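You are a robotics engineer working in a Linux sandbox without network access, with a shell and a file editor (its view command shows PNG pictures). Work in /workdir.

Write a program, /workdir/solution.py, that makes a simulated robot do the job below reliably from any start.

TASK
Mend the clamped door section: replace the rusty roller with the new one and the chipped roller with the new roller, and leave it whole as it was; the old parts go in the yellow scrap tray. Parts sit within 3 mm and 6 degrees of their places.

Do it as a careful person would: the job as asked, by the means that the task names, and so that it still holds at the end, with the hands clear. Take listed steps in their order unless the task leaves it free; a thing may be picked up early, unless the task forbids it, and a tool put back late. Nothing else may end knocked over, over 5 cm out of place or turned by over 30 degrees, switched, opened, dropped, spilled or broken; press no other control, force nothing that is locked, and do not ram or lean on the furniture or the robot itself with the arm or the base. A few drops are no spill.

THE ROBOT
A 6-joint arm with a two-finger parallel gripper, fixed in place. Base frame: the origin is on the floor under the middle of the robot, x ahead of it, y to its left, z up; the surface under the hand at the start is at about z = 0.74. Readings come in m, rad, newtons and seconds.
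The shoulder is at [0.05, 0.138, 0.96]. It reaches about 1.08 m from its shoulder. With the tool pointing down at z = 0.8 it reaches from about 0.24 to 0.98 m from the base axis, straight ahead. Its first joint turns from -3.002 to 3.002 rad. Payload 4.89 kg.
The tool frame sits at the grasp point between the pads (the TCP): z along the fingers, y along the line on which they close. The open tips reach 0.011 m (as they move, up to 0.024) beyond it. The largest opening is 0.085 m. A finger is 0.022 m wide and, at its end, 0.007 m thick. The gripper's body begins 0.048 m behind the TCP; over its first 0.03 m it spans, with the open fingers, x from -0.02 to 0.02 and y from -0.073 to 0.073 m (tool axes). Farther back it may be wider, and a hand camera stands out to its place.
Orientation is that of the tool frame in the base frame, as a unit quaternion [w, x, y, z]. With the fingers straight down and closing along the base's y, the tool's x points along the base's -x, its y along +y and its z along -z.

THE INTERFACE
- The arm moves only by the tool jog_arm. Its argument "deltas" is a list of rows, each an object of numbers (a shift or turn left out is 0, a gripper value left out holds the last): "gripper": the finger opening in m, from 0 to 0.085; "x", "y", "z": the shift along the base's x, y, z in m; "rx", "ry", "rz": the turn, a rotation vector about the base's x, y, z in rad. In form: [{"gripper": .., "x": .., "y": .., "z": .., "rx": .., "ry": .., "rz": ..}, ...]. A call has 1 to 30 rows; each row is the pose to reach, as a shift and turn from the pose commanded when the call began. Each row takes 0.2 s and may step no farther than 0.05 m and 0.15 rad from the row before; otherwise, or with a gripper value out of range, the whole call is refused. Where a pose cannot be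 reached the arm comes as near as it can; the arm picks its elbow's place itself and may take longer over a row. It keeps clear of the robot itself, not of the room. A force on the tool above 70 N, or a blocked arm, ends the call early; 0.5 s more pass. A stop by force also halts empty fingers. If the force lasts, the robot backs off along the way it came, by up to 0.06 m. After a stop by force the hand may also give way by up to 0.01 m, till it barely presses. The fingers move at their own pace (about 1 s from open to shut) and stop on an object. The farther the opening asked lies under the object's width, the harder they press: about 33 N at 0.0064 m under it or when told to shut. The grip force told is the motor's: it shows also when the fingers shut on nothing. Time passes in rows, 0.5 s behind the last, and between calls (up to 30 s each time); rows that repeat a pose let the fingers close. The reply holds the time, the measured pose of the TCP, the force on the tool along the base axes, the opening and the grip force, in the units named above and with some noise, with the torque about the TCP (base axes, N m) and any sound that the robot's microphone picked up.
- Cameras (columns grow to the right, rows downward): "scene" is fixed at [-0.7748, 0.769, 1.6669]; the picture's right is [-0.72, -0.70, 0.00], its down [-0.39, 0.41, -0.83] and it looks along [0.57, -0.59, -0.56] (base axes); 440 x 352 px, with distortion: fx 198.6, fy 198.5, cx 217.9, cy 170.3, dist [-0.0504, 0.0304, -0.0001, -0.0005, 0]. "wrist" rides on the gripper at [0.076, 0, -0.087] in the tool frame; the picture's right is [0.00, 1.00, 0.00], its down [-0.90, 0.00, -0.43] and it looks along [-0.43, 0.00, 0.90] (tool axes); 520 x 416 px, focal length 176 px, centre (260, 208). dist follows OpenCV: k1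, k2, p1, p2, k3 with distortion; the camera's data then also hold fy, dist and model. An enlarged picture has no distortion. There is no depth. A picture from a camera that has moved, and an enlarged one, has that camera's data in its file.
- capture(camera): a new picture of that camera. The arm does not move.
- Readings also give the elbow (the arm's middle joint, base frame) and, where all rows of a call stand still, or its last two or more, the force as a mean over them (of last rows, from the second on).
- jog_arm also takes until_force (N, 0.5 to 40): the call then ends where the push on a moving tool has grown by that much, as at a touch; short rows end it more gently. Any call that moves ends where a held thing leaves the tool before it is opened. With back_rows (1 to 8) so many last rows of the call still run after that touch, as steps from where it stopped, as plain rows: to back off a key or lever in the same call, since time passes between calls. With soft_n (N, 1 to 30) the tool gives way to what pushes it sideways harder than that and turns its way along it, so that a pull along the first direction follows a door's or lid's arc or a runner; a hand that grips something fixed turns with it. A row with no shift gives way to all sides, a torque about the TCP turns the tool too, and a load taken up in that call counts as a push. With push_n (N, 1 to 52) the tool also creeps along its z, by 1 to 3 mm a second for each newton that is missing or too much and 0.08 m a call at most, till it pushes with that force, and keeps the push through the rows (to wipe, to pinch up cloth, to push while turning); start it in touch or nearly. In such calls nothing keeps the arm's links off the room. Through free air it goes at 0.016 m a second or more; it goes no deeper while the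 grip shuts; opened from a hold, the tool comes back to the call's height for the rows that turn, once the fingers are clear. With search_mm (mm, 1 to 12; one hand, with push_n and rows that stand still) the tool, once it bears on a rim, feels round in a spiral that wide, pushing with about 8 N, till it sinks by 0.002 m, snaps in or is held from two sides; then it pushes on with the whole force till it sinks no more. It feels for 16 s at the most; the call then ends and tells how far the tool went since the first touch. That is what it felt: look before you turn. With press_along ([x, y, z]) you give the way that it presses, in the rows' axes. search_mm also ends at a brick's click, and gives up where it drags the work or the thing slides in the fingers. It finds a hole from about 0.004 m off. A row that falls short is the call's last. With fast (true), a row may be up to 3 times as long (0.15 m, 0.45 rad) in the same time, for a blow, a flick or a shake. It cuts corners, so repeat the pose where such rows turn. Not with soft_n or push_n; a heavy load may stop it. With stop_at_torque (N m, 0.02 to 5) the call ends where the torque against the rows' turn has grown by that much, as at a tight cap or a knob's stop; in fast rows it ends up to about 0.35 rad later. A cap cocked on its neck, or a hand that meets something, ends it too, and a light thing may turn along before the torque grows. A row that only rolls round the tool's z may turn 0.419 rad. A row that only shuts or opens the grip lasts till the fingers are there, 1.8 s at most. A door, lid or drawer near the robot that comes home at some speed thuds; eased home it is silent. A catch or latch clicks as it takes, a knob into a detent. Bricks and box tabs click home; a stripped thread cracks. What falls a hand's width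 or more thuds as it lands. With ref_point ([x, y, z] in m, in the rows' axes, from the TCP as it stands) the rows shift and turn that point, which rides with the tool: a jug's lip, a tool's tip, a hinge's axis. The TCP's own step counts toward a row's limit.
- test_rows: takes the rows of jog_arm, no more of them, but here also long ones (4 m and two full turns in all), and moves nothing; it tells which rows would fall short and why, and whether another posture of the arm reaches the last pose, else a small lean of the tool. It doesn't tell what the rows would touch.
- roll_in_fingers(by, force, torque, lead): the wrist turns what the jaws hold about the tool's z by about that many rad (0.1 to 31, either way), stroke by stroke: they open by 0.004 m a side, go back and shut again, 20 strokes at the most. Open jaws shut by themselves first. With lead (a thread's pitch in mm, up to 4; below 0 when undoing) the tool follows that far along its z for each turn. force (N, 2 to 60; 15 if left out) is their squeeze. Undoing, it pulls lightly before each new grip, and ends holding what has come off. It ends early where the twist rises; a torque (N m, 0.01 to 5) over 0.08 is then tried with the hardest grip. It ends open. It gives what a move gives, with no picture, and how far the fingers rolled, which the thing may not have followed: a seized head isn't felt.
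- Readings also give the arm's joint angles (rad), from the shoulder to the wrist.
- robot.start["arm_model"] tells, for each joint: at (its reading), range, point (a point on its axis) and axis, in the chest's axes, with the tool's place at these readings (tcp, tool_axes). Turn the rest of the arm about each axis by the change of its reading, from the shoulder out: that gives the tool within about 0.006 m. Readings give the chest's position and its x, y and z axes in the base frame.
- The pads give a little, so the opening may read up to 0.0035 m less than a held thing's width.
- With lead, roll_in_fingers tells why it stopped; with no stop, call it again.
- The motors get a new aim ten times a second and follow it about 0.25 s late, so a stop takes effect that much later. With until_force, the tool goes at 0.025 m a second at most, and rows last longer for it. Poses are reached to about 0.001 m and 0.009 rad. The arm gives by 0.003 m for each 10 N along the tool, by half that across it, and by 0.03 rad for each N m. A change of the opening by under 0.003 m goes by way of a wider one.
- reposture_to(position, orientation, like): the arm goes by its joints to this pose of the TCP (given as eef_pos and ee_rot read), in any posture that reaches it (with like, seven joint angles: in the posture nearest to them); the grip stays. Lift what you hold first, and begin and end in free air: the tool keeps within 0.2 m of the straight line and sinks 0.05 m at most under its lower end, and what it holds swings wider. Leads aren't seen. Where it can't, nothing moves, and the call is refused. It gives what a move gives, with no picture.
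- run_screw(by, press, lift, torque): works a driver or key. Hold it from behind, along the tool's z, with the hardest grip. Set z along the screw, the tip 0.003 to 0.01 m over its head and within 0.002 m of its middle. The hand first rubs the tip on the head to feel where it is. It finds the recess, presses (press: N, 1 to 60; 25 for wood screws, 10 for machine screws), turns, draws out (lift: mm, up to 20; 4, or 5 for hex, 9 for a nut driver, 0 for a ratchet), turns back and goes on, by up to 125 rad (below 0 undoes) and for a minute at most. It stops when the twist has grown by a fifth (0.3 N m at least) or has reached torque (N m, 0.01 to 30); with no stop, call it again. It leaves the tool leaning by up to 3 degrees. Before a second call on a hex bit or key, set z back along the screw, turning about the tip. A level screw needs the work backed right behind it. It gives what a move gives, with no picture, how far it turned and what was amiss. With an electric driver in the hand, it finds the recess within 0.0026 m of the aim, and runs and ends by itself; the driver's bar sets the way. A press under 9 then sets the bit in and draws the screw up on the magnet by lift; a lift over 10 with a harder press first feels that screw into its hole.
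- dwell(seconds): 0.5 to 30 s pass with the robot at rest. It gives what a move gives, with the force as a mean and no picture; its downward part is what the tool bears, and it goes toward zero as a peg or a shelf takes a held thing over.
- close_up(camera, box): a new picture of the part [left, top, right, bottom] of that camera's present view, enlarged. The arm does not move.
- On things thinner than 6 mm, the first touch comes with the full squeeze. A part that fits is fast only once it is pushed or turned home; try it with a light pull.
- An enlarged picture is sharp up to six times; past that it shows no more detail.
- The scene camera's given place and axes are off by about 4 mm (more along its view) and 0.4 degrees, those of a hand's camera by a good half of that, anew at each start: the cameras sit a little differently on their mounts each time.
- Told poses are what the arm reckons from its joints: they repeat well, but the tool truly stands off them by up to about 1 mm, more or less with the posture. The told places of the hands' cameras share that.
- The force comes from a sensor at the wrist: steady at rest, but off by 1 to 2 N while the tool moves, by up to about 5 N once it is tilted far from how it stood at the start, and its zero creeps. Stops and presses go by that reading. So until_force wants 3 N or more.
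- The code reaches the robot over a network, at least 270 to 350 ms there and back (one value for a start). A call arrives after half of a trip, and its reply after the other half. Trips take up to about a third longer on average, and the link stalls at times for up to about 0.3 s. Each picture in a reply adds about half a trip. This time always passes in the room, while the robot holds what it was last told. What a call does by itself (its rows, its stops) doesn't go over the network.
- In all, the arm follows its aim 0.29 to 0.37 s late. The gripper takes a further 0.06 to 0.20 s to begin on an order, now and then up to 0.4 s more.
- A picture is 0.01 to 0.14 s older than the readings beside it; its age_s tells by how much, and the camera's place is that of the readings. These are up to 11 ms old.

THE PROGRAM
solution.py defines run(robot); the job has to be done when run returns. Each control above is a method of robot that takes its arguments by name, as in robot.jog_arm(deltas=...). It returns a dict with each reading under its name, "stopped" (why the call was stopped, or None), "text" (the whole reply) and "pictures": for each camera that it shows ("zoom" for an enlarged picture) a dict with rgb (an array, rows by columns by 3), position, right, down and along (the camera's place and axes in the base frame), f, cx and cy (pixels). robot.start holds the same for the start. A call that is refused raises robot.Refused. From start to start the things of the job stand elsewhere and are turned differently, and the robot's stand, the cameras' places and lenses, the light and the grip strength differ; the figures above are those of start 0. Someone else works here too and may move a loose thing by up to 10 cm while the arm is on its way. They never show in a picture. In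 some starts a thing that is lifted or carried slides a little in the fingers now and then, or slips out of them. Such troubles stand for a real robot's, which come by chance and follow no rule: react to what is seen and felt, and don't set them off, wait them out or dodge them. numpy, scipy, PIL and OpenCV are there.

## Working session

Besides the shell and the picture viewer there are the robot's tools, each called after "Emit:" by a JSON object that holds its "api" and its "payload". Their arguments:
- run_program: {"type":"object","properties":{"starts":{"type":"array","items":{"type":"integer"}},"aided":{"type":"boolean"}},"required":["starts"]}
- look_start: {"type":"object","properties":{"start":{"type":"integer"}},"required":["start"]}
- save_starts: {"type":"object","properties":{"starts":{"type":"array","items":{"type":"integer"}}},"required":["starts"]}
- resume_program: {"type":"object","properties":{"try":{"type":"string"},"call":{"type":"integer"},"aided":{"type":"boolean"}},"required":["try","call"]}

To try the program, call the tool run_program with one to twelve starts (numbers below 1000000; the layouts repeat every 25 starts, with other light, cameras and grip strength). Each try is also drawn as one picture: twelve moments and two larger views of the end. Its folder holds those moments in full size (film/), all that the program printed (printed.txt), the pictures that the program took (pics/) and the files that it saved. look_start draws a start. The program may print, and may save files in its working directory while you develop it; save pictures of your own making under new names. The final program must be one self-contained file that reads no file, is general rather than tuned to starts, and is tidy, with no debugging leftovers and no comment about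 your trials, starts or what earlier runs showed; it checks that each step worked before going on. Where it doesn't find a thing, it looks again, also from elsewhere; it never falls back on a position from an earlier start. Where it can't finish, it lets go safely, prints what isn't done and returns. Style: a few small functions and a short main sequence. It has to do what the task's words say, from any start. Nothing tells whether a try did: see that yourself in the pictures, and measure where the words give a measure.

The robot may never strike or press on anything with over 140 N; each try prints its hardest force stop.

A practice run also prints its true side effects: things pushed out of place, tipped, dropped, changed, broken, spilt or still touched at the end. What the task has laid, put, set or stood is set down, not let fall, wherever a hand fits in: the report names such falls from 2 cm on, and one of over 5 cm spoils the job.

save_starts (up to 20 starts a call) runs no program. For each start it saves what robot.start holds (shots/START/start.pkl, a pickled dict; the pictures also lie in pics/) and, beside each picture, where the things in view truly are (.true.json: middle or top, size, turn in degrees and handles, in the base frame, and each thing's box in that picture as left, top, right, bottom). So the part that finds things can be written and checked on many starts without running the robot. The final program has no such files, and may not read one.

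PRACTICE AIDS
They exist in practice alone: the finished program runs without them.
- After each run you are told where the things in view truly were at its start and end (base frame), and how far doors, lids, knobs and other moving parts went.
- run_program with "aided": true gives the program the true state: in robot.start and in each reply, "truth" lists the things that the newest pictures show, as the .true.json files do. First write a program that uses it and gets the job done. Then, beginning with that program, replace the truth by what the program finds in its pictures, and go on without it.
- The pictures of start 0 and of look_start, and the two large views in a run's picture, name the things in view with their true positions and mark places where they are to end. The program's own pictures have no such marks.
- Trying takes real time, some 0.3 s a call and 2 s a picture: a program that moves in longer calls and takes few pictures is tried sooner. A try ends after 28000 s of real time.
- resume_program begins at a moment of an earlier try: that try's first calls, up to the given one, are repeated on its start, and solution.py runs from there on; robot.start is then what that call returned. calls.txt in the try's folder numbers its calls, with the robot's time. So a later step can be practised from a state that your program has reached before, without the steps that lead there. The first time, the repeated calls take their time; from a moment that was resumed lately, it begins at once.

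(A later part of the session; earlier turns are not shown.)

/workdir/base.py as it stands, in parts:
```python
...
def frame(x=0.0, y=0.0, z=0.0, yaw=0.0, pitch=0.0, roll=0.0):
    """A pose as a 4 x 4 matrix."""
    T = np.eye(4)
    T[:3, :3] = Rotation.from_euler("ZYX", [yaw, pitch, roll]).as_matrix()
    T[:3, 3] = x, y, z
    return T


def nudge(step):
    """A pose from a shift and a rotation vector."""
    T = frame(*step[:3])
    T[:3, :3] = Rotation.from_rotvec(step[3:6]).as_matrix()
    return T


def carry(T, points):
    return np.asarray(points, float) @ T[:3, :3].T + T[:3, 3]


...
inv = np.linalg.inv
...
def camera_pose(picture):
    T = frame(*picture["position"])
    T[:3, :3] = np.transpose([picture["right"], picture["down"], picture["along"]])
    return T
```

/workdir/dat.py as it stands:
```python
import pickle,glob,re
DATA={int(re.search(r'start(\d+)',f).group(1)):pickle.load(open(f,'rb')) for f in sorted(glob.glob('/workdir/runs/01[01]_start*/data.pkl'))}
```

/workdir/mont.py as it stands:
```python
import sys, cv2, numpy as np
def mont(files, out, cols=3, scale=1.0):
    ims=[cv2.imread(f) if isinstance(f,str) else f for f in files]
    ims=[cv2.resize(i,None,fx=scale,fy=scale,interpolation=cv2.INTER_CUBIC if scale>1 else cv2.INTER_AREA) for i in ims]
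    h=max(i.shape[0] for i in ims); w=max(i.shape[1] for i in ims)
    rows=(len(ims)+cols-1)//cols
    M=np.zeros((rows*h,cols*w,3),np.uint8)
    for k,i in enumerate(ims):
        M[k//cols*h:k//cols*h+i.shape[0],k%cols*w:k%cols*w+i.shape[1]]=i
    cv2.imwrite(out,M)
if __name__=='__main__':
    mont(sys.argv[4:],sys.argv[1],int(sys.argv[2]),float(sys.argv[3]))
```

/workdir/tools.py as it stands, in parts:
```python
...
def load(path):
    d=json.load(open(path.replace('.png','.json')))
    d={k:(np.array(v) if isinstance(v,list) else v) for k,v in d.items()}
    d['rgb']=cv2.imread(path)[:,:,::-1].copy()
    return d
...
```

View /workdir/v/m.png

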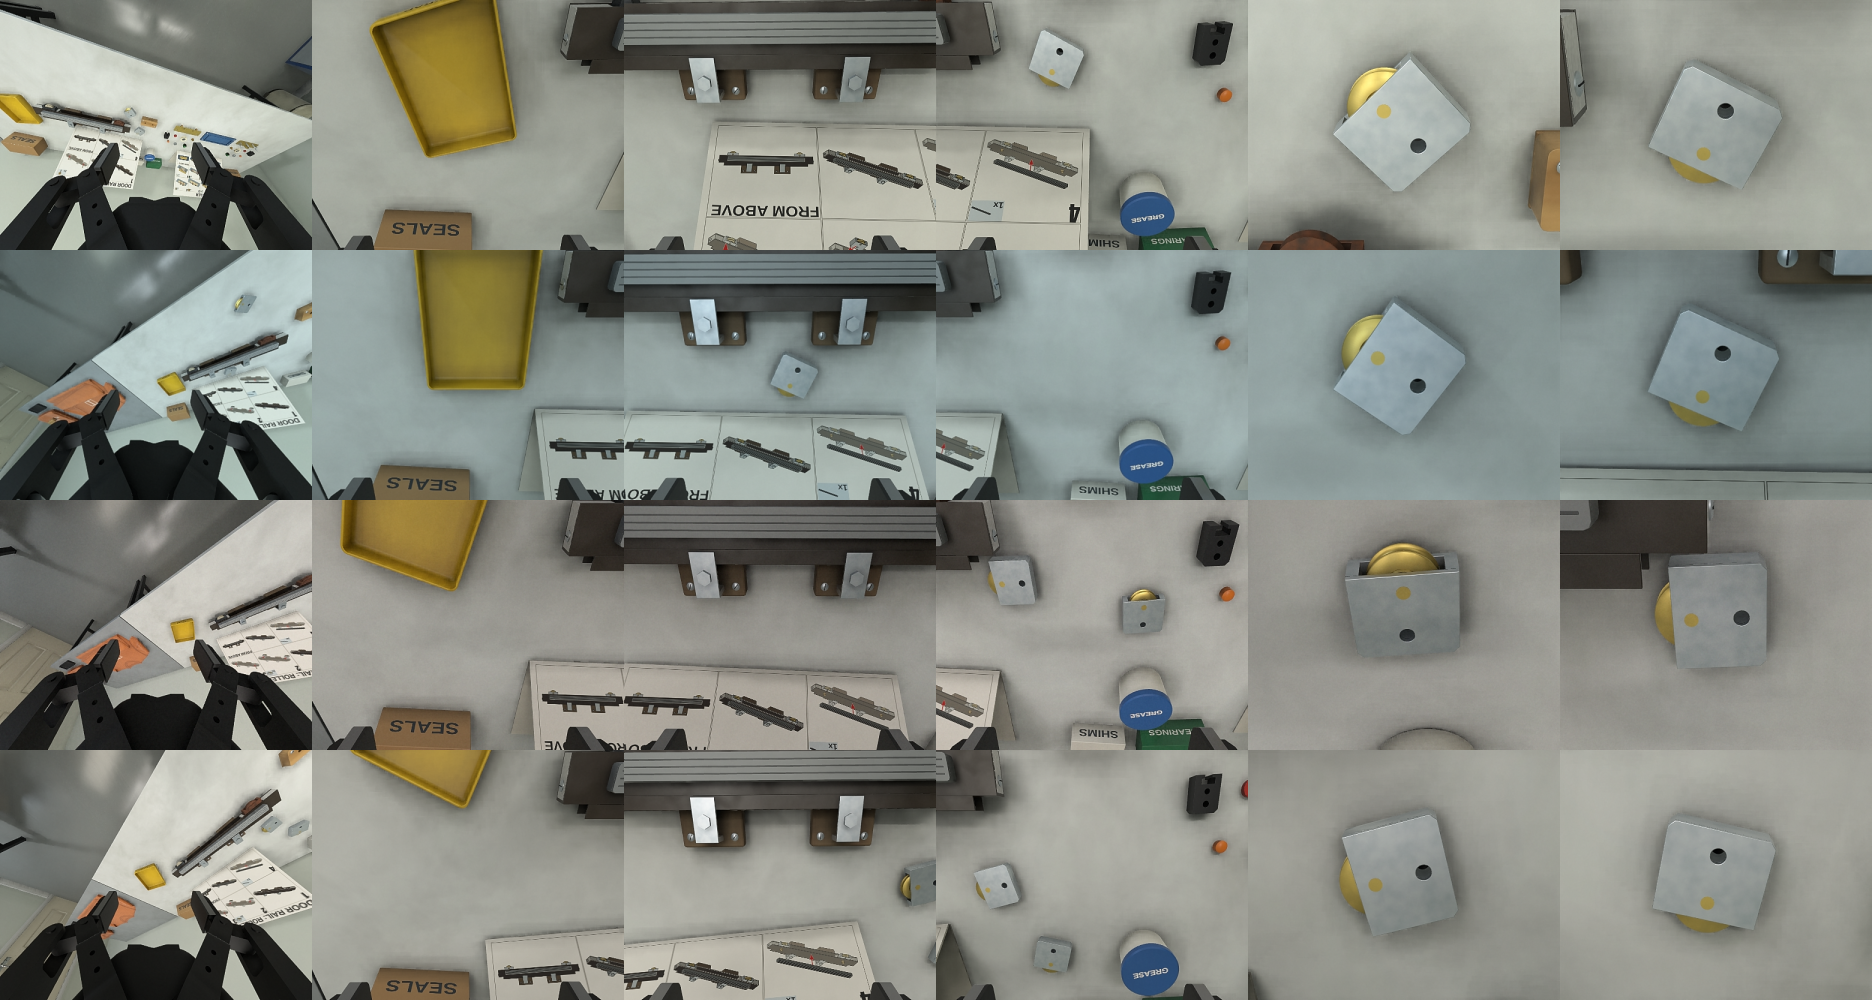

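```bash
cd /workdir; cat > vis.py <<'E'

def line(a, b, z=0.0, gap=0.003):
    """Points along an edge, each as place and tangent."""
    a, b = np.array([*a, z]), np.array([*b, z])
    length = np.linalg.norm(b - a)
    count = max(2, round(length / gap))
    return np.array([[a + (b - a) * (k + 0.5) / count, (b - a) / length] for k in range(count)])


def box(width, depth, z=0.0, gap=0.003, corner=0.002):
    x, y, c = width / 2, depth / 2, corner
    return np.vstack([line((c - x, s * y), (x - c, s * y), z, gap) for s in (-1, 1)]
                     + [line((s * x, c - y), (s * x, y - c), z, gap) for s in (-1, 1)])


def ring(x, y, radius, z=0.0, count=24):
    turns = np.linspace(0, 2 * np.pi, count, endpoint=False)
    return np.array([[(x + radius * np.cos(t), y + radius * np.sin(t), z), (-np.sin(t), np.cos(t), 0)] for t in turns])


class View:
    """A picture with the camera's pose."""

    def __init__(self, picture, correction):
        self.rgb = picture["rgb"].astype(np.float32)
        self.f, self.middle = picture["f"], np.array([picture["cx"], picture["cy"]]) - 0.5
        self.camera = camera_pose(picture) @ correction

    def pixel(self, points):
        p = carry(inv(self.camera), points)
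        return self.middle + self.f * p[..., :2] / np.maximum(p[..., 2:], 1e-3)

    def sample(self, pixels):
        """The colours at these pixels; NaN outside the picture."""
        pixels = np.atleast_2d(pixels).astype(np.float32)
        grid = pixels.reshape(-1, pixels.shape[-2], 2)
        colours = cv2.remap(self.rgb, grid, None, cv2.INTER_LINEAR, borderValue=(np.nan,) * 3)
        return colours.reshape(*pixels.shape[:-1], 3)

    def plan(self, plane, radius, cell):
        """The picture as seen from straight above on a plane; rows go along its y, columns along its x."""
        ticks = np.arange(-round(radius / cell), round(radius / cell) + 1) * cell
        x, y = np.meshgrid(ticks, ticks)
        return self.sample(self.pixel(carry(plane, np.dstack([x, y, 0 * x])))), ticks

    def search(self, outline, plane, radius, cell, turns, count=1):
        """The poses on a plane at which an outline best meets the picture's edges."""
        image, ticks = self.plan(plane, radius, cell)
        image = np.log(image + 20)
        gx, gy = (np.nan_to_num(cv2.Sobel(image, -1, *d) / 8) for d in ((1, 0), (0, 1)))
        field = ((gx + 1j * gy) ** 2).sum(2) / ((gx ** 2 + gy ** 2).sum(2) + 0.001)
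        field = cv2.GaussianBlur(np.dstack([field.real, field.imag]), (0, 0), 0.7)
        half = int(np.linalg.norm(outline[:, 0], axis=1).max() / cell) + 1
        field = np.pad(field, ((half, half), (half, half), (0, 0))).astype(np.float32)
        scores = []
        for turn in turns:
            place, tangent = (carry(frame(yaw=turn), outline[:, k]) for k in (0, 1))
            across = -(tangent[:, 0] + 1j * tangent[:, 1]) ** 2 / len(outline)
            template = np.zeros((2 * half + 1, 2 * half + 1, 2), np.float32)
            column, row = (np.round(place[:, :2] / cell).astype(int) + half).T
            np.add.at(template, (row, column), np.c_[across.real, across.imag])
            scores.append(cv2.matchTemplate(field, template, cv2.TM_CCORR))
        best, which = np.max(scores, 0), np.argmax(scores, 0)
        rows, columns = np.nonzero(best == ndimage.maximum_filter(best, max(3, half // 2)))
        order = np.argsort(-best[rows, columns])[:count]
        return [plane @ frame(ticks[c], ticks[r], 0, turns[which[r, c]]) for r, c in zip(rows[order], columns[order])]

    def edges(self, outline, pose, reach):
        """For each point of an outline: the nearest clear edge across it, the way across, and how clear it is."""
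        at = self.pixel(carry(pose, outline[:, 0]))
        along = self.pixel(carry(pose, outline[:, 0] + 1e-4 * outline[:, 1])) - at
        along /= np.linalg.norm(along, axis=1, keepdims=True)
        across = along[:, ::-1] * (1, -1)
        reach = max(1.5, reach * self.f / np.linalg.norm(pose[:3, 3] - self.camera[:3, 3]))
        steps = np.arange(-int(2 * reach) - 6, int(2 * reach) + 7) / 2
        lines = at[:, None] + steps[:, None] * across[:, None]
        profile = np.log(np.mean([self.sample(lines + k * along[:, None]) for k in (-1, 0, 1)], 0) + 20)
        slope = np.nan_to_num(np.linalg.norm(ndimage.gaussian_filter1d(profile, 1.6, 1, 1), axis=2)) * 2
        peak = (slope >= np.roll(slope, 1, 1)) & (slope > np.roll(slope, -1, 1)) & (abs(steps) <= reach)
        merit = peak * slope / (slope + 0.03) * np.exp(-(steps / reach) ** 2)
        k = np.clip(merit.argmax(1), 1, len(steps) - 2)
        a, b, c = (slope[np.arange(len(k)), k + d] for d in (-1, 0, 1))
        offset = steps[k] + np.clip((a - c) / (a - 2 * b + c - 1e-9), -1, 1) / 4
        return at + offset[:, None] * across, across, (merit.max(1) > 0) * b ** 2 / (b ** 2 + 0.015 ** 2)


def fit(views, outline, pose, reach=0.004, free=(0, 1, 5)):
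    """Draws an outline onto the edges in the views; gives its pose and the share of it that was found."""
    def moved(x):
        step = np.zeros(6)
        step[list(free)] = x
        return pose @ nudge(step)

    def misses(x):
        points = carry(moved(x), outline[:, 0])
        return np.concatenate([((view.pixel(points) - at) * across).sum(1) for view, (at, across, _) in zip(views, found)])

    for reach in np.geomspace(reach, 0.0008, 4):
        found = [view.edges(outline, pose, reach) for view in views]
        clear = np.concatenate([f[2] for f in found])
        x = least_squares(lambda x: np.r_[misses(x) * clear, 20 * x], np.zeros(len(free)), loss="cauchy",
                          f_scale=reach * 600, x_scale=1e-3).x
        share = np.mean(clear * (abs(misses(x)) < 1.5))
        pose = moved(x)
    return pose, share


def calibrate(pictures, guess):
    """Finds how the camera sits on its mount from views of the rivet block, and the block's pose."""
    views = [View(picture, np.eye(4)) for picture in pictures]
    seen = []
    for view in views:
        pose = view.search(BLOCK, guess, 0.07, 0.001, np.radians([-4, 0, 4]))[0]
        pose, share = fit([view], BLOCK, pose, 0.003, (0, 1, 2, 5))
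        seen.append(view.pixel(carry(pose, BLOCK_HOLES)))

    def misses(x):
        holes = carry(guess @ frame(x[6], x[7], 0, x[8]), BLOCK_HOLES)
        pixels = [View(picture, nudge(x)).pixel(holes) for picture in pictures]
        return np.r_[np.ravel(pixels) - np.ravel(seen), x[:3] / 0.005, x[3:6] / 0.008]

    result = least_squares(misses, np.zeros(9), x_scale=1e-3)
    x = result.x
    return nudge(x), guess @ frame(x[6], x[7], 0, x[8]), result.fun, x

BLOCK_HOLES = np.array([[0.022, 0, 0], [-0.022, 0, 0]])
BLOCK = np.vstack([box(0.09, 0.044, gap=0.005, corner=0.004), ring(0.022, 0, 0.004), ring(-0.022, 0, 0.004)])
E
cat base.py vis.py > dev.py; python3 - <<'E'
from dev import *
from dat import *
from mont import mont
np.set_printoptions(precision=2,suppress=True,linewidth=200)
CAL={}
for s,d in DATA.items():
    C,B,res,x=calibrate(d['block'],d['D']@frame(-0.325,-0.06,0.77)); CAL[s]=C
    print(s,x*1000,abs(res[:12]).max().round(2))
pickle.dump(CAL,open('cal.pkl','wb'))
def grid(im,t,g):
    im=np.nan_to_num(im).astype(np.uint8)[::-1,:,::-1].copy(); c=t[1]-t[0]; n=len(t)//2
    for a in np.arange(-int(t[-1]/g),int(t[-1]/g)+1):
        x=int(round(n+a*g/c)); cv2.putText(im,'%d'%round(a*g*1000),(x-10,12),0,0.35,(0,0,255),1); cv2.putText(im,'%d'%round(-a*g*1000),(2,x+4),0,0.35,(0,0,255),1)
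        for b in np.arange(-int(t[-1]/g),int(t[-1]/g)+1): cv2.circle(im,(x,int(round(n+b*g/c))),1,(0,255,0),-1)
    return im
d=DATA[100]; C=CAL[100]; t,p=d['rollers'][1]
ims=[grid(*View(p,C).plan(frame(*t['centre'][:2],0.759,np.radians(t['yaw'])),0.036,0.00012),0.005)]
ims+=[grid(*View(d['block'][0],C).plan(d['D']@frame(-0.325,-0.06,0.77),0.054,0.00018),0.01)]
ims+=[grid(*View(d['ends'][1],C).plan(d['D']@frame(0.18,0,0.806),0.036,0.00012),0.005)]
ims+=[grid(*View(d['ends'][1],C).plan(d['D']@frame(0.18,0,0.792),0.054,0.00018),0.01)]
ims+=[grid(*View(d['tiles'][2],C).plan(d['D']@frame(0,0,0.797),0.12,0.0004),0.02)]
ims+=[grid(*View(d['tiles'][1],C).plan(frame(0.966,0.304,0.77,np.radians(-31)),0.105,0.00035),0.02)]
mont(ims,'v/m.png',3)
E
```

```text
109 [-1.12  1.96  1.3   1.32  2.22  1.32 -0.28 -0.36 -1.96] 0.46
100 [ 1.06 -1.51 -1.72  0.39 -1.44 -0.89  0.44  0.35  5.57] 0.24
101 [ 0.3  -0.05 -2.48 -1.17 -0.48 -0.26 -0.55  0.77 -0.24] 0.2
102 [ 0.88 -0.28  3.11  5.82 -0.07 -0.01  0.63 -0.99  0.92] 0.41
103 [ 2.36  0.38 -2.36  2.92 -5.04 -2.96  0.49  0.31  3.95] 0.71
104 [ 0.26 -2.62  7.23 -1.3  -3.48 -1.77  1.21  0.36  3.08] 0.41
105 [-0.67 -0.06  3.51  1.12  3.88  1.91  0.33  1.04 -2.48] 0.5
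106 [ 0.64  0.44 -3.48 -1.89 -0.05 -0.14  0.39 -0.57  0.18] 0.13
107 [ 0.94  0.15  1.32 -4.15 -1.82 -1.33 -0.02 -0.54 -2.1 ] 0.4
108 [-1.04  0.62 -0.28 -3.94  3.08  1.48  0.94  1.33 -1.82] 0.52
110 [-0.69  1.55  1.03  1.55  4.29  2.01  1.62  1.09  3.36] 0.68
111 [ 1.55 -1.51  0.02 -5.38  1.13  0.31 -0.75  1.29  3.48] 0.46
112 [-0.34 -0.66  0.36 -2.14  0.93  0.41 -0.07 -0.43 -0.85] 0.23
```

View /workdir/v/m.png

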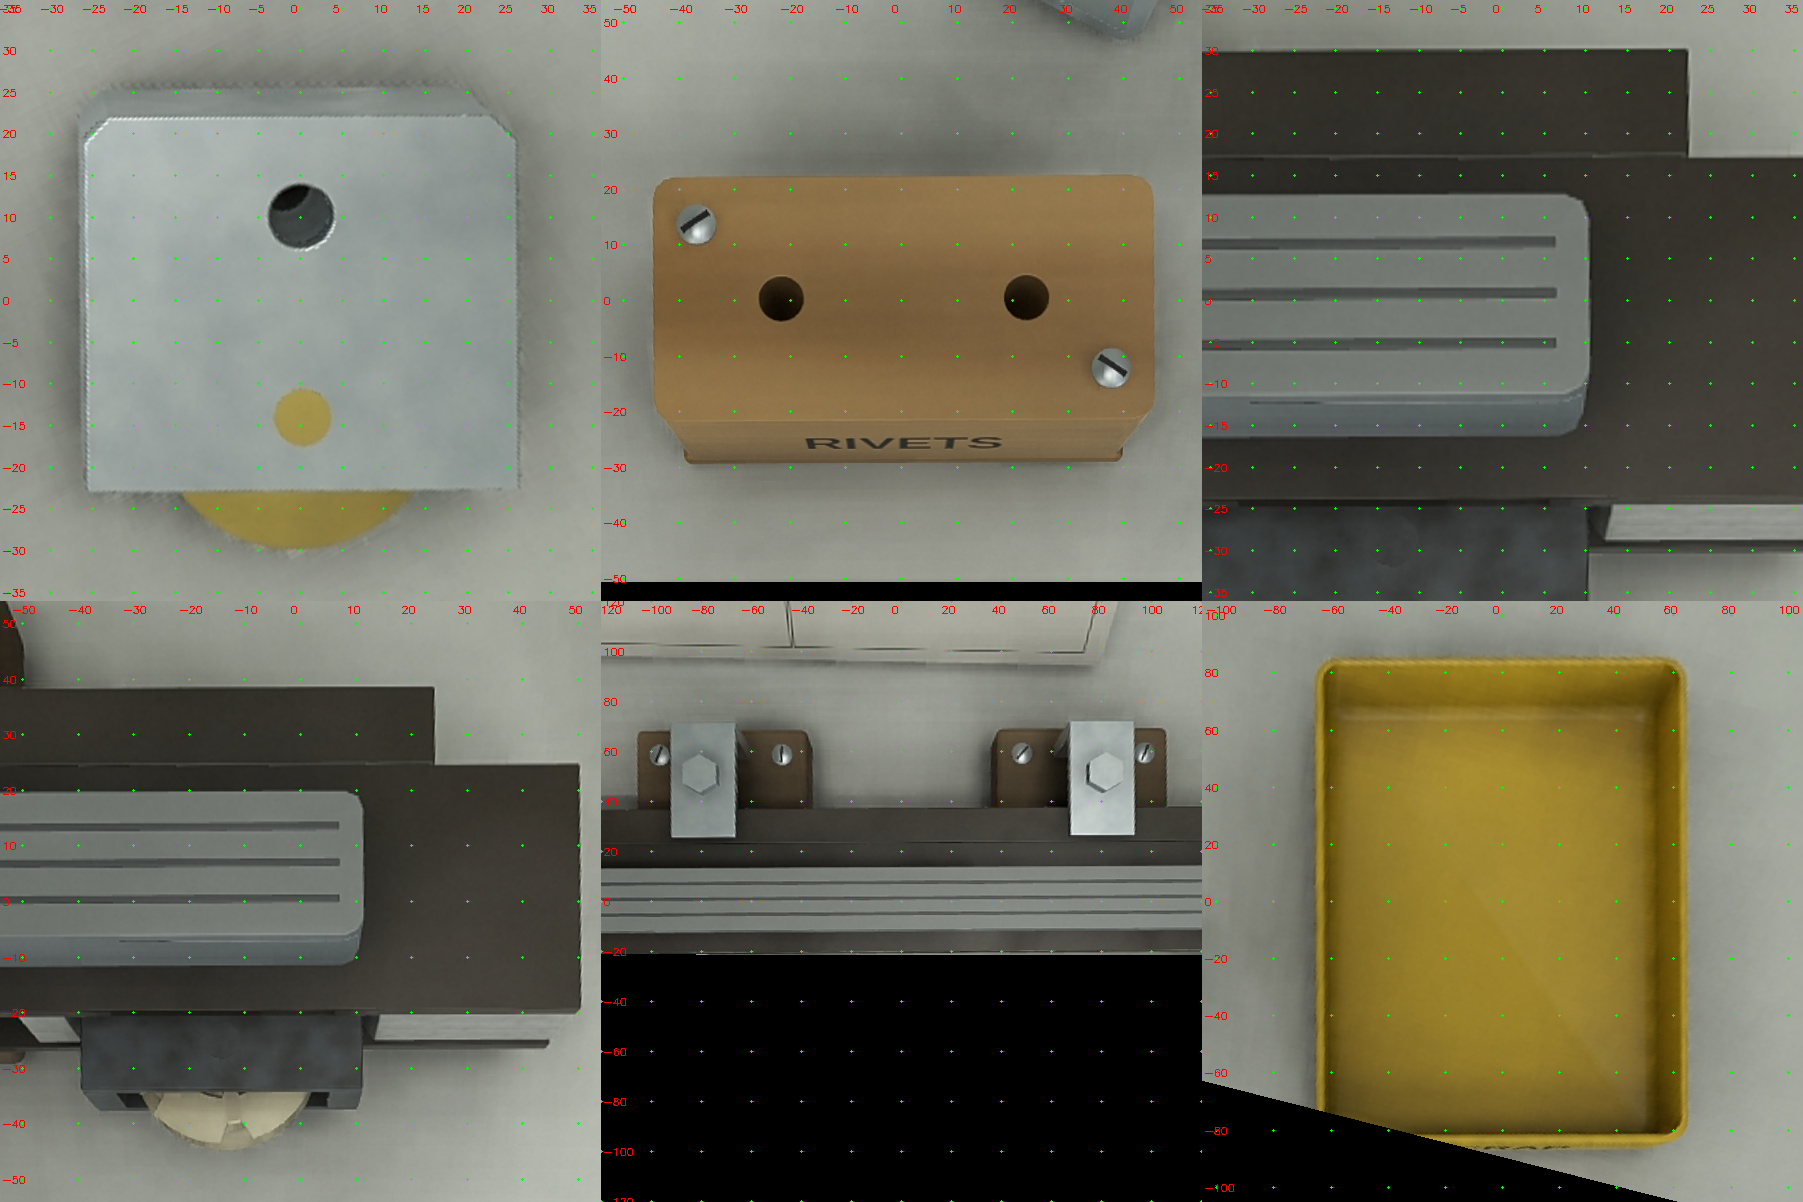

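```bash
cd /workdir; cat >> vis.py <<'E'
ROLLER = np.vstack([box(0.052, 0.045, corner=0.003), ring(0, 0.0105, 0.0039, count=30), ring(0, -0.0135, 0.0035, count=16)])
TRAY = box(0.13, 0.17, gap=0.005, corner=0.008)
STRIP = np.vstack([box(0.38, 0.024, gap=0.004, corner=0.004)] + [line((s * 0.19, -0.008), (s * 0.19, 0.008), gap=0.001) for s in (-1, 1)])
DOOR = np.vstack([line((-0.23, -0.021), (0.23, -0.021), gap=0.006)] + [part for s in (-1, 1) for part in (
    line((s * 0.23, -0.021), (s * 0.23, 0.024), gap=0.002), line((s * 0.204, 0.024), (s * 0.23, 0.024)),
    line((s * 0.204, 0.024), (s * 0.204, 0.038), gap=0.002), line((s * 0.12, 0.038), (s * 0.204, 0.038)),
    line((s * 0.067, 0.027), (s * 0.067, 0.07), 0.005), line((s * 0.093, 0.027), (s * 0.093, 0.07), 0.005))])
E
cat base.py vis.py > dev.py; cat > t1.py <<'E'
from dev import *
from dat import *
import time
np.set_printoptions(precision=1,suppress=True,linewidth=200)
CAL=pickle.load(open('cal.pkl','rb'))
def err(P,T,sym=2*np.pi):
    E=inv(T)@P; y=np.arctan2(E[1,0],E[0,0]); return np.r_[E[:2,3]*1000,np.degrees((y+sym/2)%sym-sym/2)]
ALL=np.radians(np.arange(0,360,6))
for s,d in DATA.items():
    t0=time.time(); C=CAL[s]; out=f'{s} '
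    v=View(d['sweep'],np.eye(4)); az=np.arctan2(v.camera[1,3],v.camera[0,3])
    whole=np.vstack([DOOR,STRIP+[[0,0,0.014],[0,0,0]]])
    P=v.search(whole,frame(yaw=az-np.pi/2)@frame(0,0.7,0.792),0.65,0.005,np.radians(np.arange(-90,90,2)))[0]
    out+=f"door {err(P,d['D'])} "
    P,sh=fit([View(p,C) for p in d['ends']],DOOR,d['D']@frame(0.002,0.002,0.792)); out+=f"{err(P,d['D'])} {sh:.2f} "
    P,sh=fit([View(p,C) for p in d['ends']],STRIP,d['D']@frame(0.002,0.002,0.806)); out+=f"{err(P,d['D'])} {sh:.2f} |"
    for t,p in d['rollers']:
        T=frame(*t['centre'][:2],0.759,np.radians(t['yaw'])); v=View(p,C)
        P=v.search(ROLLER,T@frame(0.004,0.01,0,0.05),0.06,0.001,ALL)[0]; P,sh=fit([v],ROLLER,P,0.002); out+=f' {err(P,T)} {sh:.2f}'
    out+='\n     tiles:'
    for p,(a,b) in zip(d['tiles'],((0.33, -0.18), (0.33, 0.12), (0, 0.12), (-0.33, 0.12), (-0.33, -0.18), (0, -0.18))):
        v=View(p,C)
        for P in v.search(ROLLER,d['D']@frame(a,b,0.759),0.21,0.0015,ALL,3):
            P,sh=fit([v],ROLLER,P,0.003)
            e=min((err(P,frame(*t['centre'][:2],0.759,np.radians(t['yaw']))) for t,_ in d['rollers']),key=lambda e:np.hypot(*e[:2]))
            if np.hypot(*e[:2])<20: out+=f' {e} {sh:.2f}'
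            elif sh>0.45: out+=f' FALSE {sh:.2f}'
    print(out,round(time.time()-t0))
E
python3 t1.py
```

```text
109 door [-0.3 -4.1  1. ] [-0.4 -0.1  0. ] 0.33 [-0.4  0.   0.1] 0.26 | [-1.5 -0.3 -0.4] 0.95 [-0.1  1.6 -0.5] 0.99
     tiles: FALSE 0.65 FALSE 0.55 FALSE 0.63 FALSE 0.62 FALSE 0.67 FALSE 0.71 FALSE 0.74 FALSE 0.70 FALSE 0.74 [-0.7  1.5 -0.5] 1.00 [-1.  -0.8 -0.1] 0.97 FALSE 0.66 FALSE 0.66 FALSE 0.64 FALSE 0.62 FALSE 0.62 FALSE 0.60 FALSE 0.73 7
100 door [ 0.5  1.6 -0.2] [0.4 0.4 0.1] 0.33 [0.5 0.6 0. ] 0.27 | [0.6 0.7 0.5] 0.94 [ 0.1 -0.4  0.3] 0.99
     tiles: FALSE 0.62 FALSE 0.64 FALSE 0.69 FALSE 0.50 FALSE 0.50 FALSE 0.56 FALSE 0.69 FALSE 0.67 FALSE 0.74 [-0.1 -0.7  0.4] 1.00 FALSE 0.71 [ 10.3 -12.2 105.1] 0.47 [0.5 1.5 0.5] 0.98 FALSE 0.61 FALSE 0.54 [  8.5 -14.2  82.2] 0.66 [  -1.1   -1.7 -179.4] 0.75 FALSE 0.59 7
101 door [ 4.5  7.8 -0. ] [-0.1  1.2  0. ] 0.34 [-0.3  1.3  0.1] 0.26 | [ 0.1 -1.3  0.4] 0.99 [-1.1 -0.4  0.1] 0.99
     tiles: FALSE 0.52 FALSE 0.62 FALSE 0.55 FALSE 0.66 FALSE 0.50 FALSE 0.49 FALSE 0.72 FALSE 0.60 FALSE 0.63 [-0.6 -1.8  0.1] 1.00 [-1.7  0.5  0.2] 0.99 FALSE 0.49 FALSE 0.59 FALSE 0.58 FALSE 0.53 FALSE 0.68 FALSE 0.65 FALSE 0.46 7
102 door [ 3.6  6.9 -0.1] [ 0.5 -1.  -0. ] 0.33 [ 0.6  4.6 -0. ] 0.25 | [-1.   0.3  0.2] 0.99 [-0.4  0.7  0.2] 1.00
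     tiles: FALSE 0.51 FALSE 0.58 FALSE 0.67 FALSE 0.58 FALSE 0.50 FALSE 0.59 [-1.1  1.2  0.3] 0.97 FALSE 0.67 FALSE 0.72 [0.5 0.3 0.3] 1.00 [-0.8  0.9  0.3] 0.98 FALSE 0.55 FALSE 0.55 FALSE 0.58 FALSE 0.51 FALSE 0.68 FALSE 0.62 FALSE 0.73 7
103 door [ 1.7 -3.2 -0.8] [ 0.7 -0.1  0. ] 0.34 [ 0.5  0.2 -0. ] 0.27 | [0.7 0.4 0.1] 0.98 [-0.4  1.3 -0.3] 1.00
     tiles: FALSE 0.71 FALSE 0.61 FALSE 0.53 FALSE 0.81 FALSE 0.71 FALSE 0.71 [ 2.3 -0.6 -0.2] 0.74 FALSE 0.77 FALSE 0.82 [ 1.4  1.2 -0. ] 0.95 FALSE 0.71 [  -8.2   -9.9 -100.4] 0.61 FALSE 0.68 FALSE 0.71 FALSE 0.73 [-0.4  2.2 -0.3] 1.00 FALSE 0.62 [  9.5  -8.5 102.3] 0.51 7
104 door [-0.4 -3.3 -2.6] [ 1.6 -0.1 -0.1] 0.30 [ 1.3  0.  -0.1] 0.22 | [-1.5  0.  -0.2] 1.00 [-1.8 -1.1  0.4] 1.00
     tiles: FALSE 0.66 FALSE 0.64 FALSE 0.62 FALSE 0.71 FALSE 0.66 FALSE 0.54 FALSE 0.79 FALSE 0.82 FALSE 0.71 FALSE 0.55 FALSE 0.71 FALSE 0.64 [-1.7 -0.9 -0.1] 1.00 FALSE 0.72 FALSE 0.68 [-0.8 -1.8  0.6] 1.00 [ 9.   4.8 71.2] 0.63 [  -1.2   18.7 -178.2] 0.64 7
105 door [ 3.8 -2.4  1.7] [ 0.8  0.8 -0.1] 0.32 [1.2 1.1 0. ] 0.20 | [-1.2 -0.  -0.6] 0.90 [-0.5 -1.  -0.1] 0.88
     tiles: FALSE 0.58 FALSE 0.68 FALSE 0.47 FALSE 0.49 FALSE 0.74 FALSE 0.73 FALSE 0.49 [-1.  -0.6 -0.5] 0.70 [-0.  -0.9 -0.2] 0.99 FALSE 0.49 FALSE 0.53 FALSE 0.57 FALSE 0.52 FALSE 0.68 FALSE 0.51 7
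106 door [ 2.8 -7.8  0.5] [ 0.5 -0.5  0. ] 0.34 [ 0.4 -0.3  0. ] 0.27 | [-0.2 -0.8 -0.1] 1.00 [-0.4  0.6  0.3] 1.00
     tiles: FALSE 0.69 FALSE 0.56 FALSE 0.69 FALSE 0.51 FALSE 0.53 [-0.3  0.7  0.4] 1.00 FALSE 0.70 FALSE 0.76 FALSE 0.52 FALSE 0.46 FALSE 0.59 FALSE 0.65 FALSE 0.57 FALSE 0.58 [-0.2 -0.5  0.2] 0.99 [ 10.5 -10.9 107.9] 0.44 [ 9.5  7.3 73.2] 0.63 7
107 door [  0.7 -10.6  -2.2] [ 0.2 -0.5  0. ] 0.33 [ 0.1 -0.4  0. ] 0.26 | [-0.5 -0.4 -0.3] 0.96 [ 0.1 -0.1 -0.2] 0.97
     tiles: FALSE 0.61 FALSE 0.56 FALSE 0.66 FALSE 0.55 FALSE 0.56 FALSE 0.56 FALSE 0.69 FALSE 0.60 FALSE 0.69 [-0.1 -0.6 -0.7] 0.99 FALSE 0.55 FALSE 0.56 [ 0.9 -0.5 -0.5] 0.88 FALSE 0.60 FALSE 0.61 [ 0.8 -0.2 -0.2] 0.98 [ 10.5 -12.9  87.9] 0.56 [  -9.5   -9.4 -112.7] 0.55 7
108 door [-1.1 -1.9 -0.2] [ 1.6  1.  -0.1] 0.33 [ 2.1  1.  -0.1] 0.22 | [ 0.7 -1.7 -0.1] 0.98 [-1.4 -0.3 -0. ] 0.99
     tiles: FALSE 0.66 FALSE 0.47 FALSE 0.67 FALSE 0.61 FALSE 0.61 [ 2.2 -1.5  0.8] 0.87 FALSE 0.68 FALSE 0.74 [ 2.  -0.9 -0.5] 0.95 FALSE 0.56 FALSE 0.54 FALSE 0.58 FALSE 0.59 FALSE 0.57 [-2.1 -1.   0.1] 0.92 FALSE 0.59 [ -11.4  -11.  -108.9] 0.38 7
110 door [ 1.3 -4.9 -0.1] [ 1.6  0.6 -0.1] 0.33 [ 1.8  0.8 -0.2] 0.26 | [ 1.7  2.4 -0. ] 0.96 [-2.2 -1.4  0.5] 1.00
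     tiles: FALSE 0.67 FALSE 0.64 FALSE 0.64 FALSE 0.64 FALSE 0.64 FALSE 0.71 [-1.5 -0.2  0.5] 0.98 FALSE 0.77 FALSE 0.70 [1.2 1.8 0.2] 0.97 [-1.9 -2.2  1.1] 0.65 FALSE 0.70 FALSE 0.64 FALSE 0.62 FALSE 0.70 FALSE 0.74 FALSE 0.67 FALSE 0.75 7
111 door [-0.1  9.4 -0.5] [-0.7  1.3  0. ] 0.34 [-0.6  1.2 -0. ] 0.27 | [2.2 0.3 0. ] 0.99 [ 0.8 -1.4  0.1] 1.00
     tiles: FALSE 0.63 FALSE 0.53 FALSE 0.68 FALSE 0.58 FALSE 0.53 FALSE 0.75 FALSE 0.71 FALSE 0.71 FALSE 0.62 [ 1.3 -3.3  0.2] 0.99 [ 3.4 -0.2 -0.2] 0.99 FALSE 0.62 FALSE 0.55 FALSE 0.60 FALSE 0.60 FALSE 0.66 FALSE 0.70 FALSE 0.66 7
112 door [ 0.4 -2.1 -0.1] [-0.  -0.5  0. ] 0.32 [ 0.2 -0.3  0. ] 0.22 | [ 0.2 -0.4 -0.4] 0.97 [-0.4 -0.3 -0.1] 0.87
     tiles: FALSE 0.64 FALSE 0.63 FALSE 0.63 FALSE 0.74 FALSE 0.63 FALSE 0.57 [ 0.6 -0.4 -0.5] 0.84 FALSE 0.70 [  9.6 -17.2  73.3] 0.52 [ 0.1 -0.2 -0.7] 0.99 FALSE 0.54 [ -9.8   8.  -72.9] 0.49 FALSE 0.63 FALSE 0.59 FALSE 0.62 [-0.1 -0.6  0.3] 0.92 [ -10.2   -9.4 -106.3] 0.56 [  9.3 -12.   94.9] 0.52 6
```

```bash
cd /workdir; ls; cat base.py
```

```text
base.py
cal.pkl
cal.py
dat.py
dev.py
ex.py
lay.py
lib0.py
mont.py
pics
runs
shots
solution.py
start0
t1.py
tools.py
v
vis.py
import cv2
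import numpy as np
from scipy import ndimage
from scipy.optimize import least_squares
from scipy.spatial.transform import Rotation


def frame(x=0.0, y=0.0, z=0.0, yaw=0.0, pitch=0.0, roll=0.0):
    """A pose as a 4 x 4 matrix."""
    T = np.eye(4)
    T[:3, :3] = Rotation.from_euler("ZYX", [yaw, pitch, roll]).as_matrix()
    T[:3, 3] = x, y, z
    return T


def nudge(step):
    """A pose from a shift and a rotation vector."""
    T = frame(*step[:3])
    T[:3, :3] = Rotation.from_rotvec(step[3:6]).as_matrix()
    return T


def carry(T, points):
    return np.asarray(points, float) @ T[:3, :3].T + T[:3, 3]


def rotvec(R):
    return Rotation.from_matrix(R[:3, :3]).as_rotvec()


inv = np.linalg.inv
# Fingers down and closing along a thing's x, the camera on its -y side.
DOWN = frame(yaw=np.pi / 2, pitch=np.pi)


class Arm:
    def __init__(self, robot):
        self.robot = robot
        self.read(robot.start)
        joint = np.array(robot.start["arm_model"]["point"]) + robot.start["chest position"]
        axis = np.array(robot.start["arm_model"]["axis"][1])
        flat = joint - np.outer((joint - joint[0]) @ axis, axis)
        self.root, self.offset = joint[0], (joint[5] - joint[0]) @ axis
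        self.span = np.linalg.norm(flat[3] - flat[1]) + np.linalg.norm(flat[4] - flat[3])
        self.wrist = np.linalg.norm((joint[6] - joint[5]) @ np.cross(axis, self.pose[:3, 2]))
        self.hand = (self.pose[:3, 3] - joint[5]) @ self.pose[:3, 2]
        self.mount = inv(self.pose) @ camera_pose(robot.start["pictures"]["wrist"])
        self.lens = robot.start["pictures"]["wrist"]

    def read(self, reply):
        self.reply = reply
        self.pose = frame(*reply["eef_pos"])
        self.pose[:3, :3] = Rotation.from_quat(np.roll(reply["ee_rot"], -1)).as_matrix()
        self.width = reply["gripper_width"]
        return reply

    def posture(self, T):
        """How far the arm is stretched (1 is straight) and the last joint's angle at a tool pose."""
        w = T[:3, 3] - self.hand * T[:3, 2] - self.root
        swing = np.arctan2(w[1], w[0]) - np.arcsin(min(1, self.offset / np.hypot(w[0], w[1])))
        axis = np.array([-np.sin(swing), np.cos(swing), 0])
        out = np.cross(T[:3, 2], axis)
        out /= np.linalg.norm(out)
        stretch = np.linalg.norm(w - self.offset * axis - self.wrist * out) / self.span
        return stretch, np.arctan2(out @ T[:3, 1], -out @ T[:3, 0])

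    def reaches(self, T):
        stretch, roll = self.posture(T)
        return 0.3 < stretch < 0.988 and abs(roll) < 2.98

    def move(self, goal, step=0.04, rest=1, gripper=None, **options):
        """Goes straight to a pose, rolling the hand the way round that the last joint allows."""
        start = self.pose
        roll = self.posture(goal)[1] - self.posture(start)[1]
        shift = goal[:3, 3] - start[:3, 3]
        swing = rotvec(goal @ frame(yaw=-roll) @ inv(start))
        turn = abs(roll) + np.linalg.norm(swing)
        count = int(max(np.linalg.norm(shift) / step, turn / 0.13)) + 1
        path = [nudge([0, 0, 0, *swing * s]) @ start @ frame(yaw=roll * s) for s in np.arange(1, count + 1) / count]
        for k, T in enumerate(path):
            T[:3, 3] = start[:3, 3] + shift * (k + 1) / count
        path += path[-1:] * rest
        for k in range(0, len(path), 22):
            rows = [dict(zip(("x", "y", "z", "rx", "ry", "rz"),
                             map(float, [*(T - start)[:3, 3], *rotvec(T @ inv(start))]))) for T in path[k:k + 22]]
            if gripper is not None:
                rows[0]["gripper"] = gripper
            if self.read(self.robot.jog_arm(deltas=rows, **options))["stopped"]:
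                break
            start = path[k:k + 22][-1]
        return self.reply["stopped"]

    def hover(self, place, height):
        """Points the hand at a place from that far off, leaning back as far as its reach asks for."""
        for lean in np.arange(0, 1.0, 0.1):
            T = place @ frame(roll=lean) @ frame(z=height) @ DOWN
            if self.reaches(T):
                return self.move(T)

    def zoom(self, point, radius):
        camera = self.pose @ self.mount
        x, y, z = carry(inv(camera), point)
        rows, cols = self.lens["rgb"].shape[:2]
        half = np.clip(self.lens["f"] * radius / z, rows / 12, rows / 2) * np.array([cols / rows, 1])
        middle = np.clip([self.lens["cx"] + self.lens["f"] * x / z, self.lens["cy"] + self.lens["f"] * y / z], half, [cols, rows] - half)
        box = np.round([*middle - half, *middle + half]).astype(int).tolist()
        return self.robot.close_up(camera="wrist", box=box)["pictures"]["zoom"]


def camera_pose(picture):
    T = frame(*picture["position"])
    T[:3, :3] = np.transpose([picture["right"], picture["down"], picture["along"]])
    return T
```

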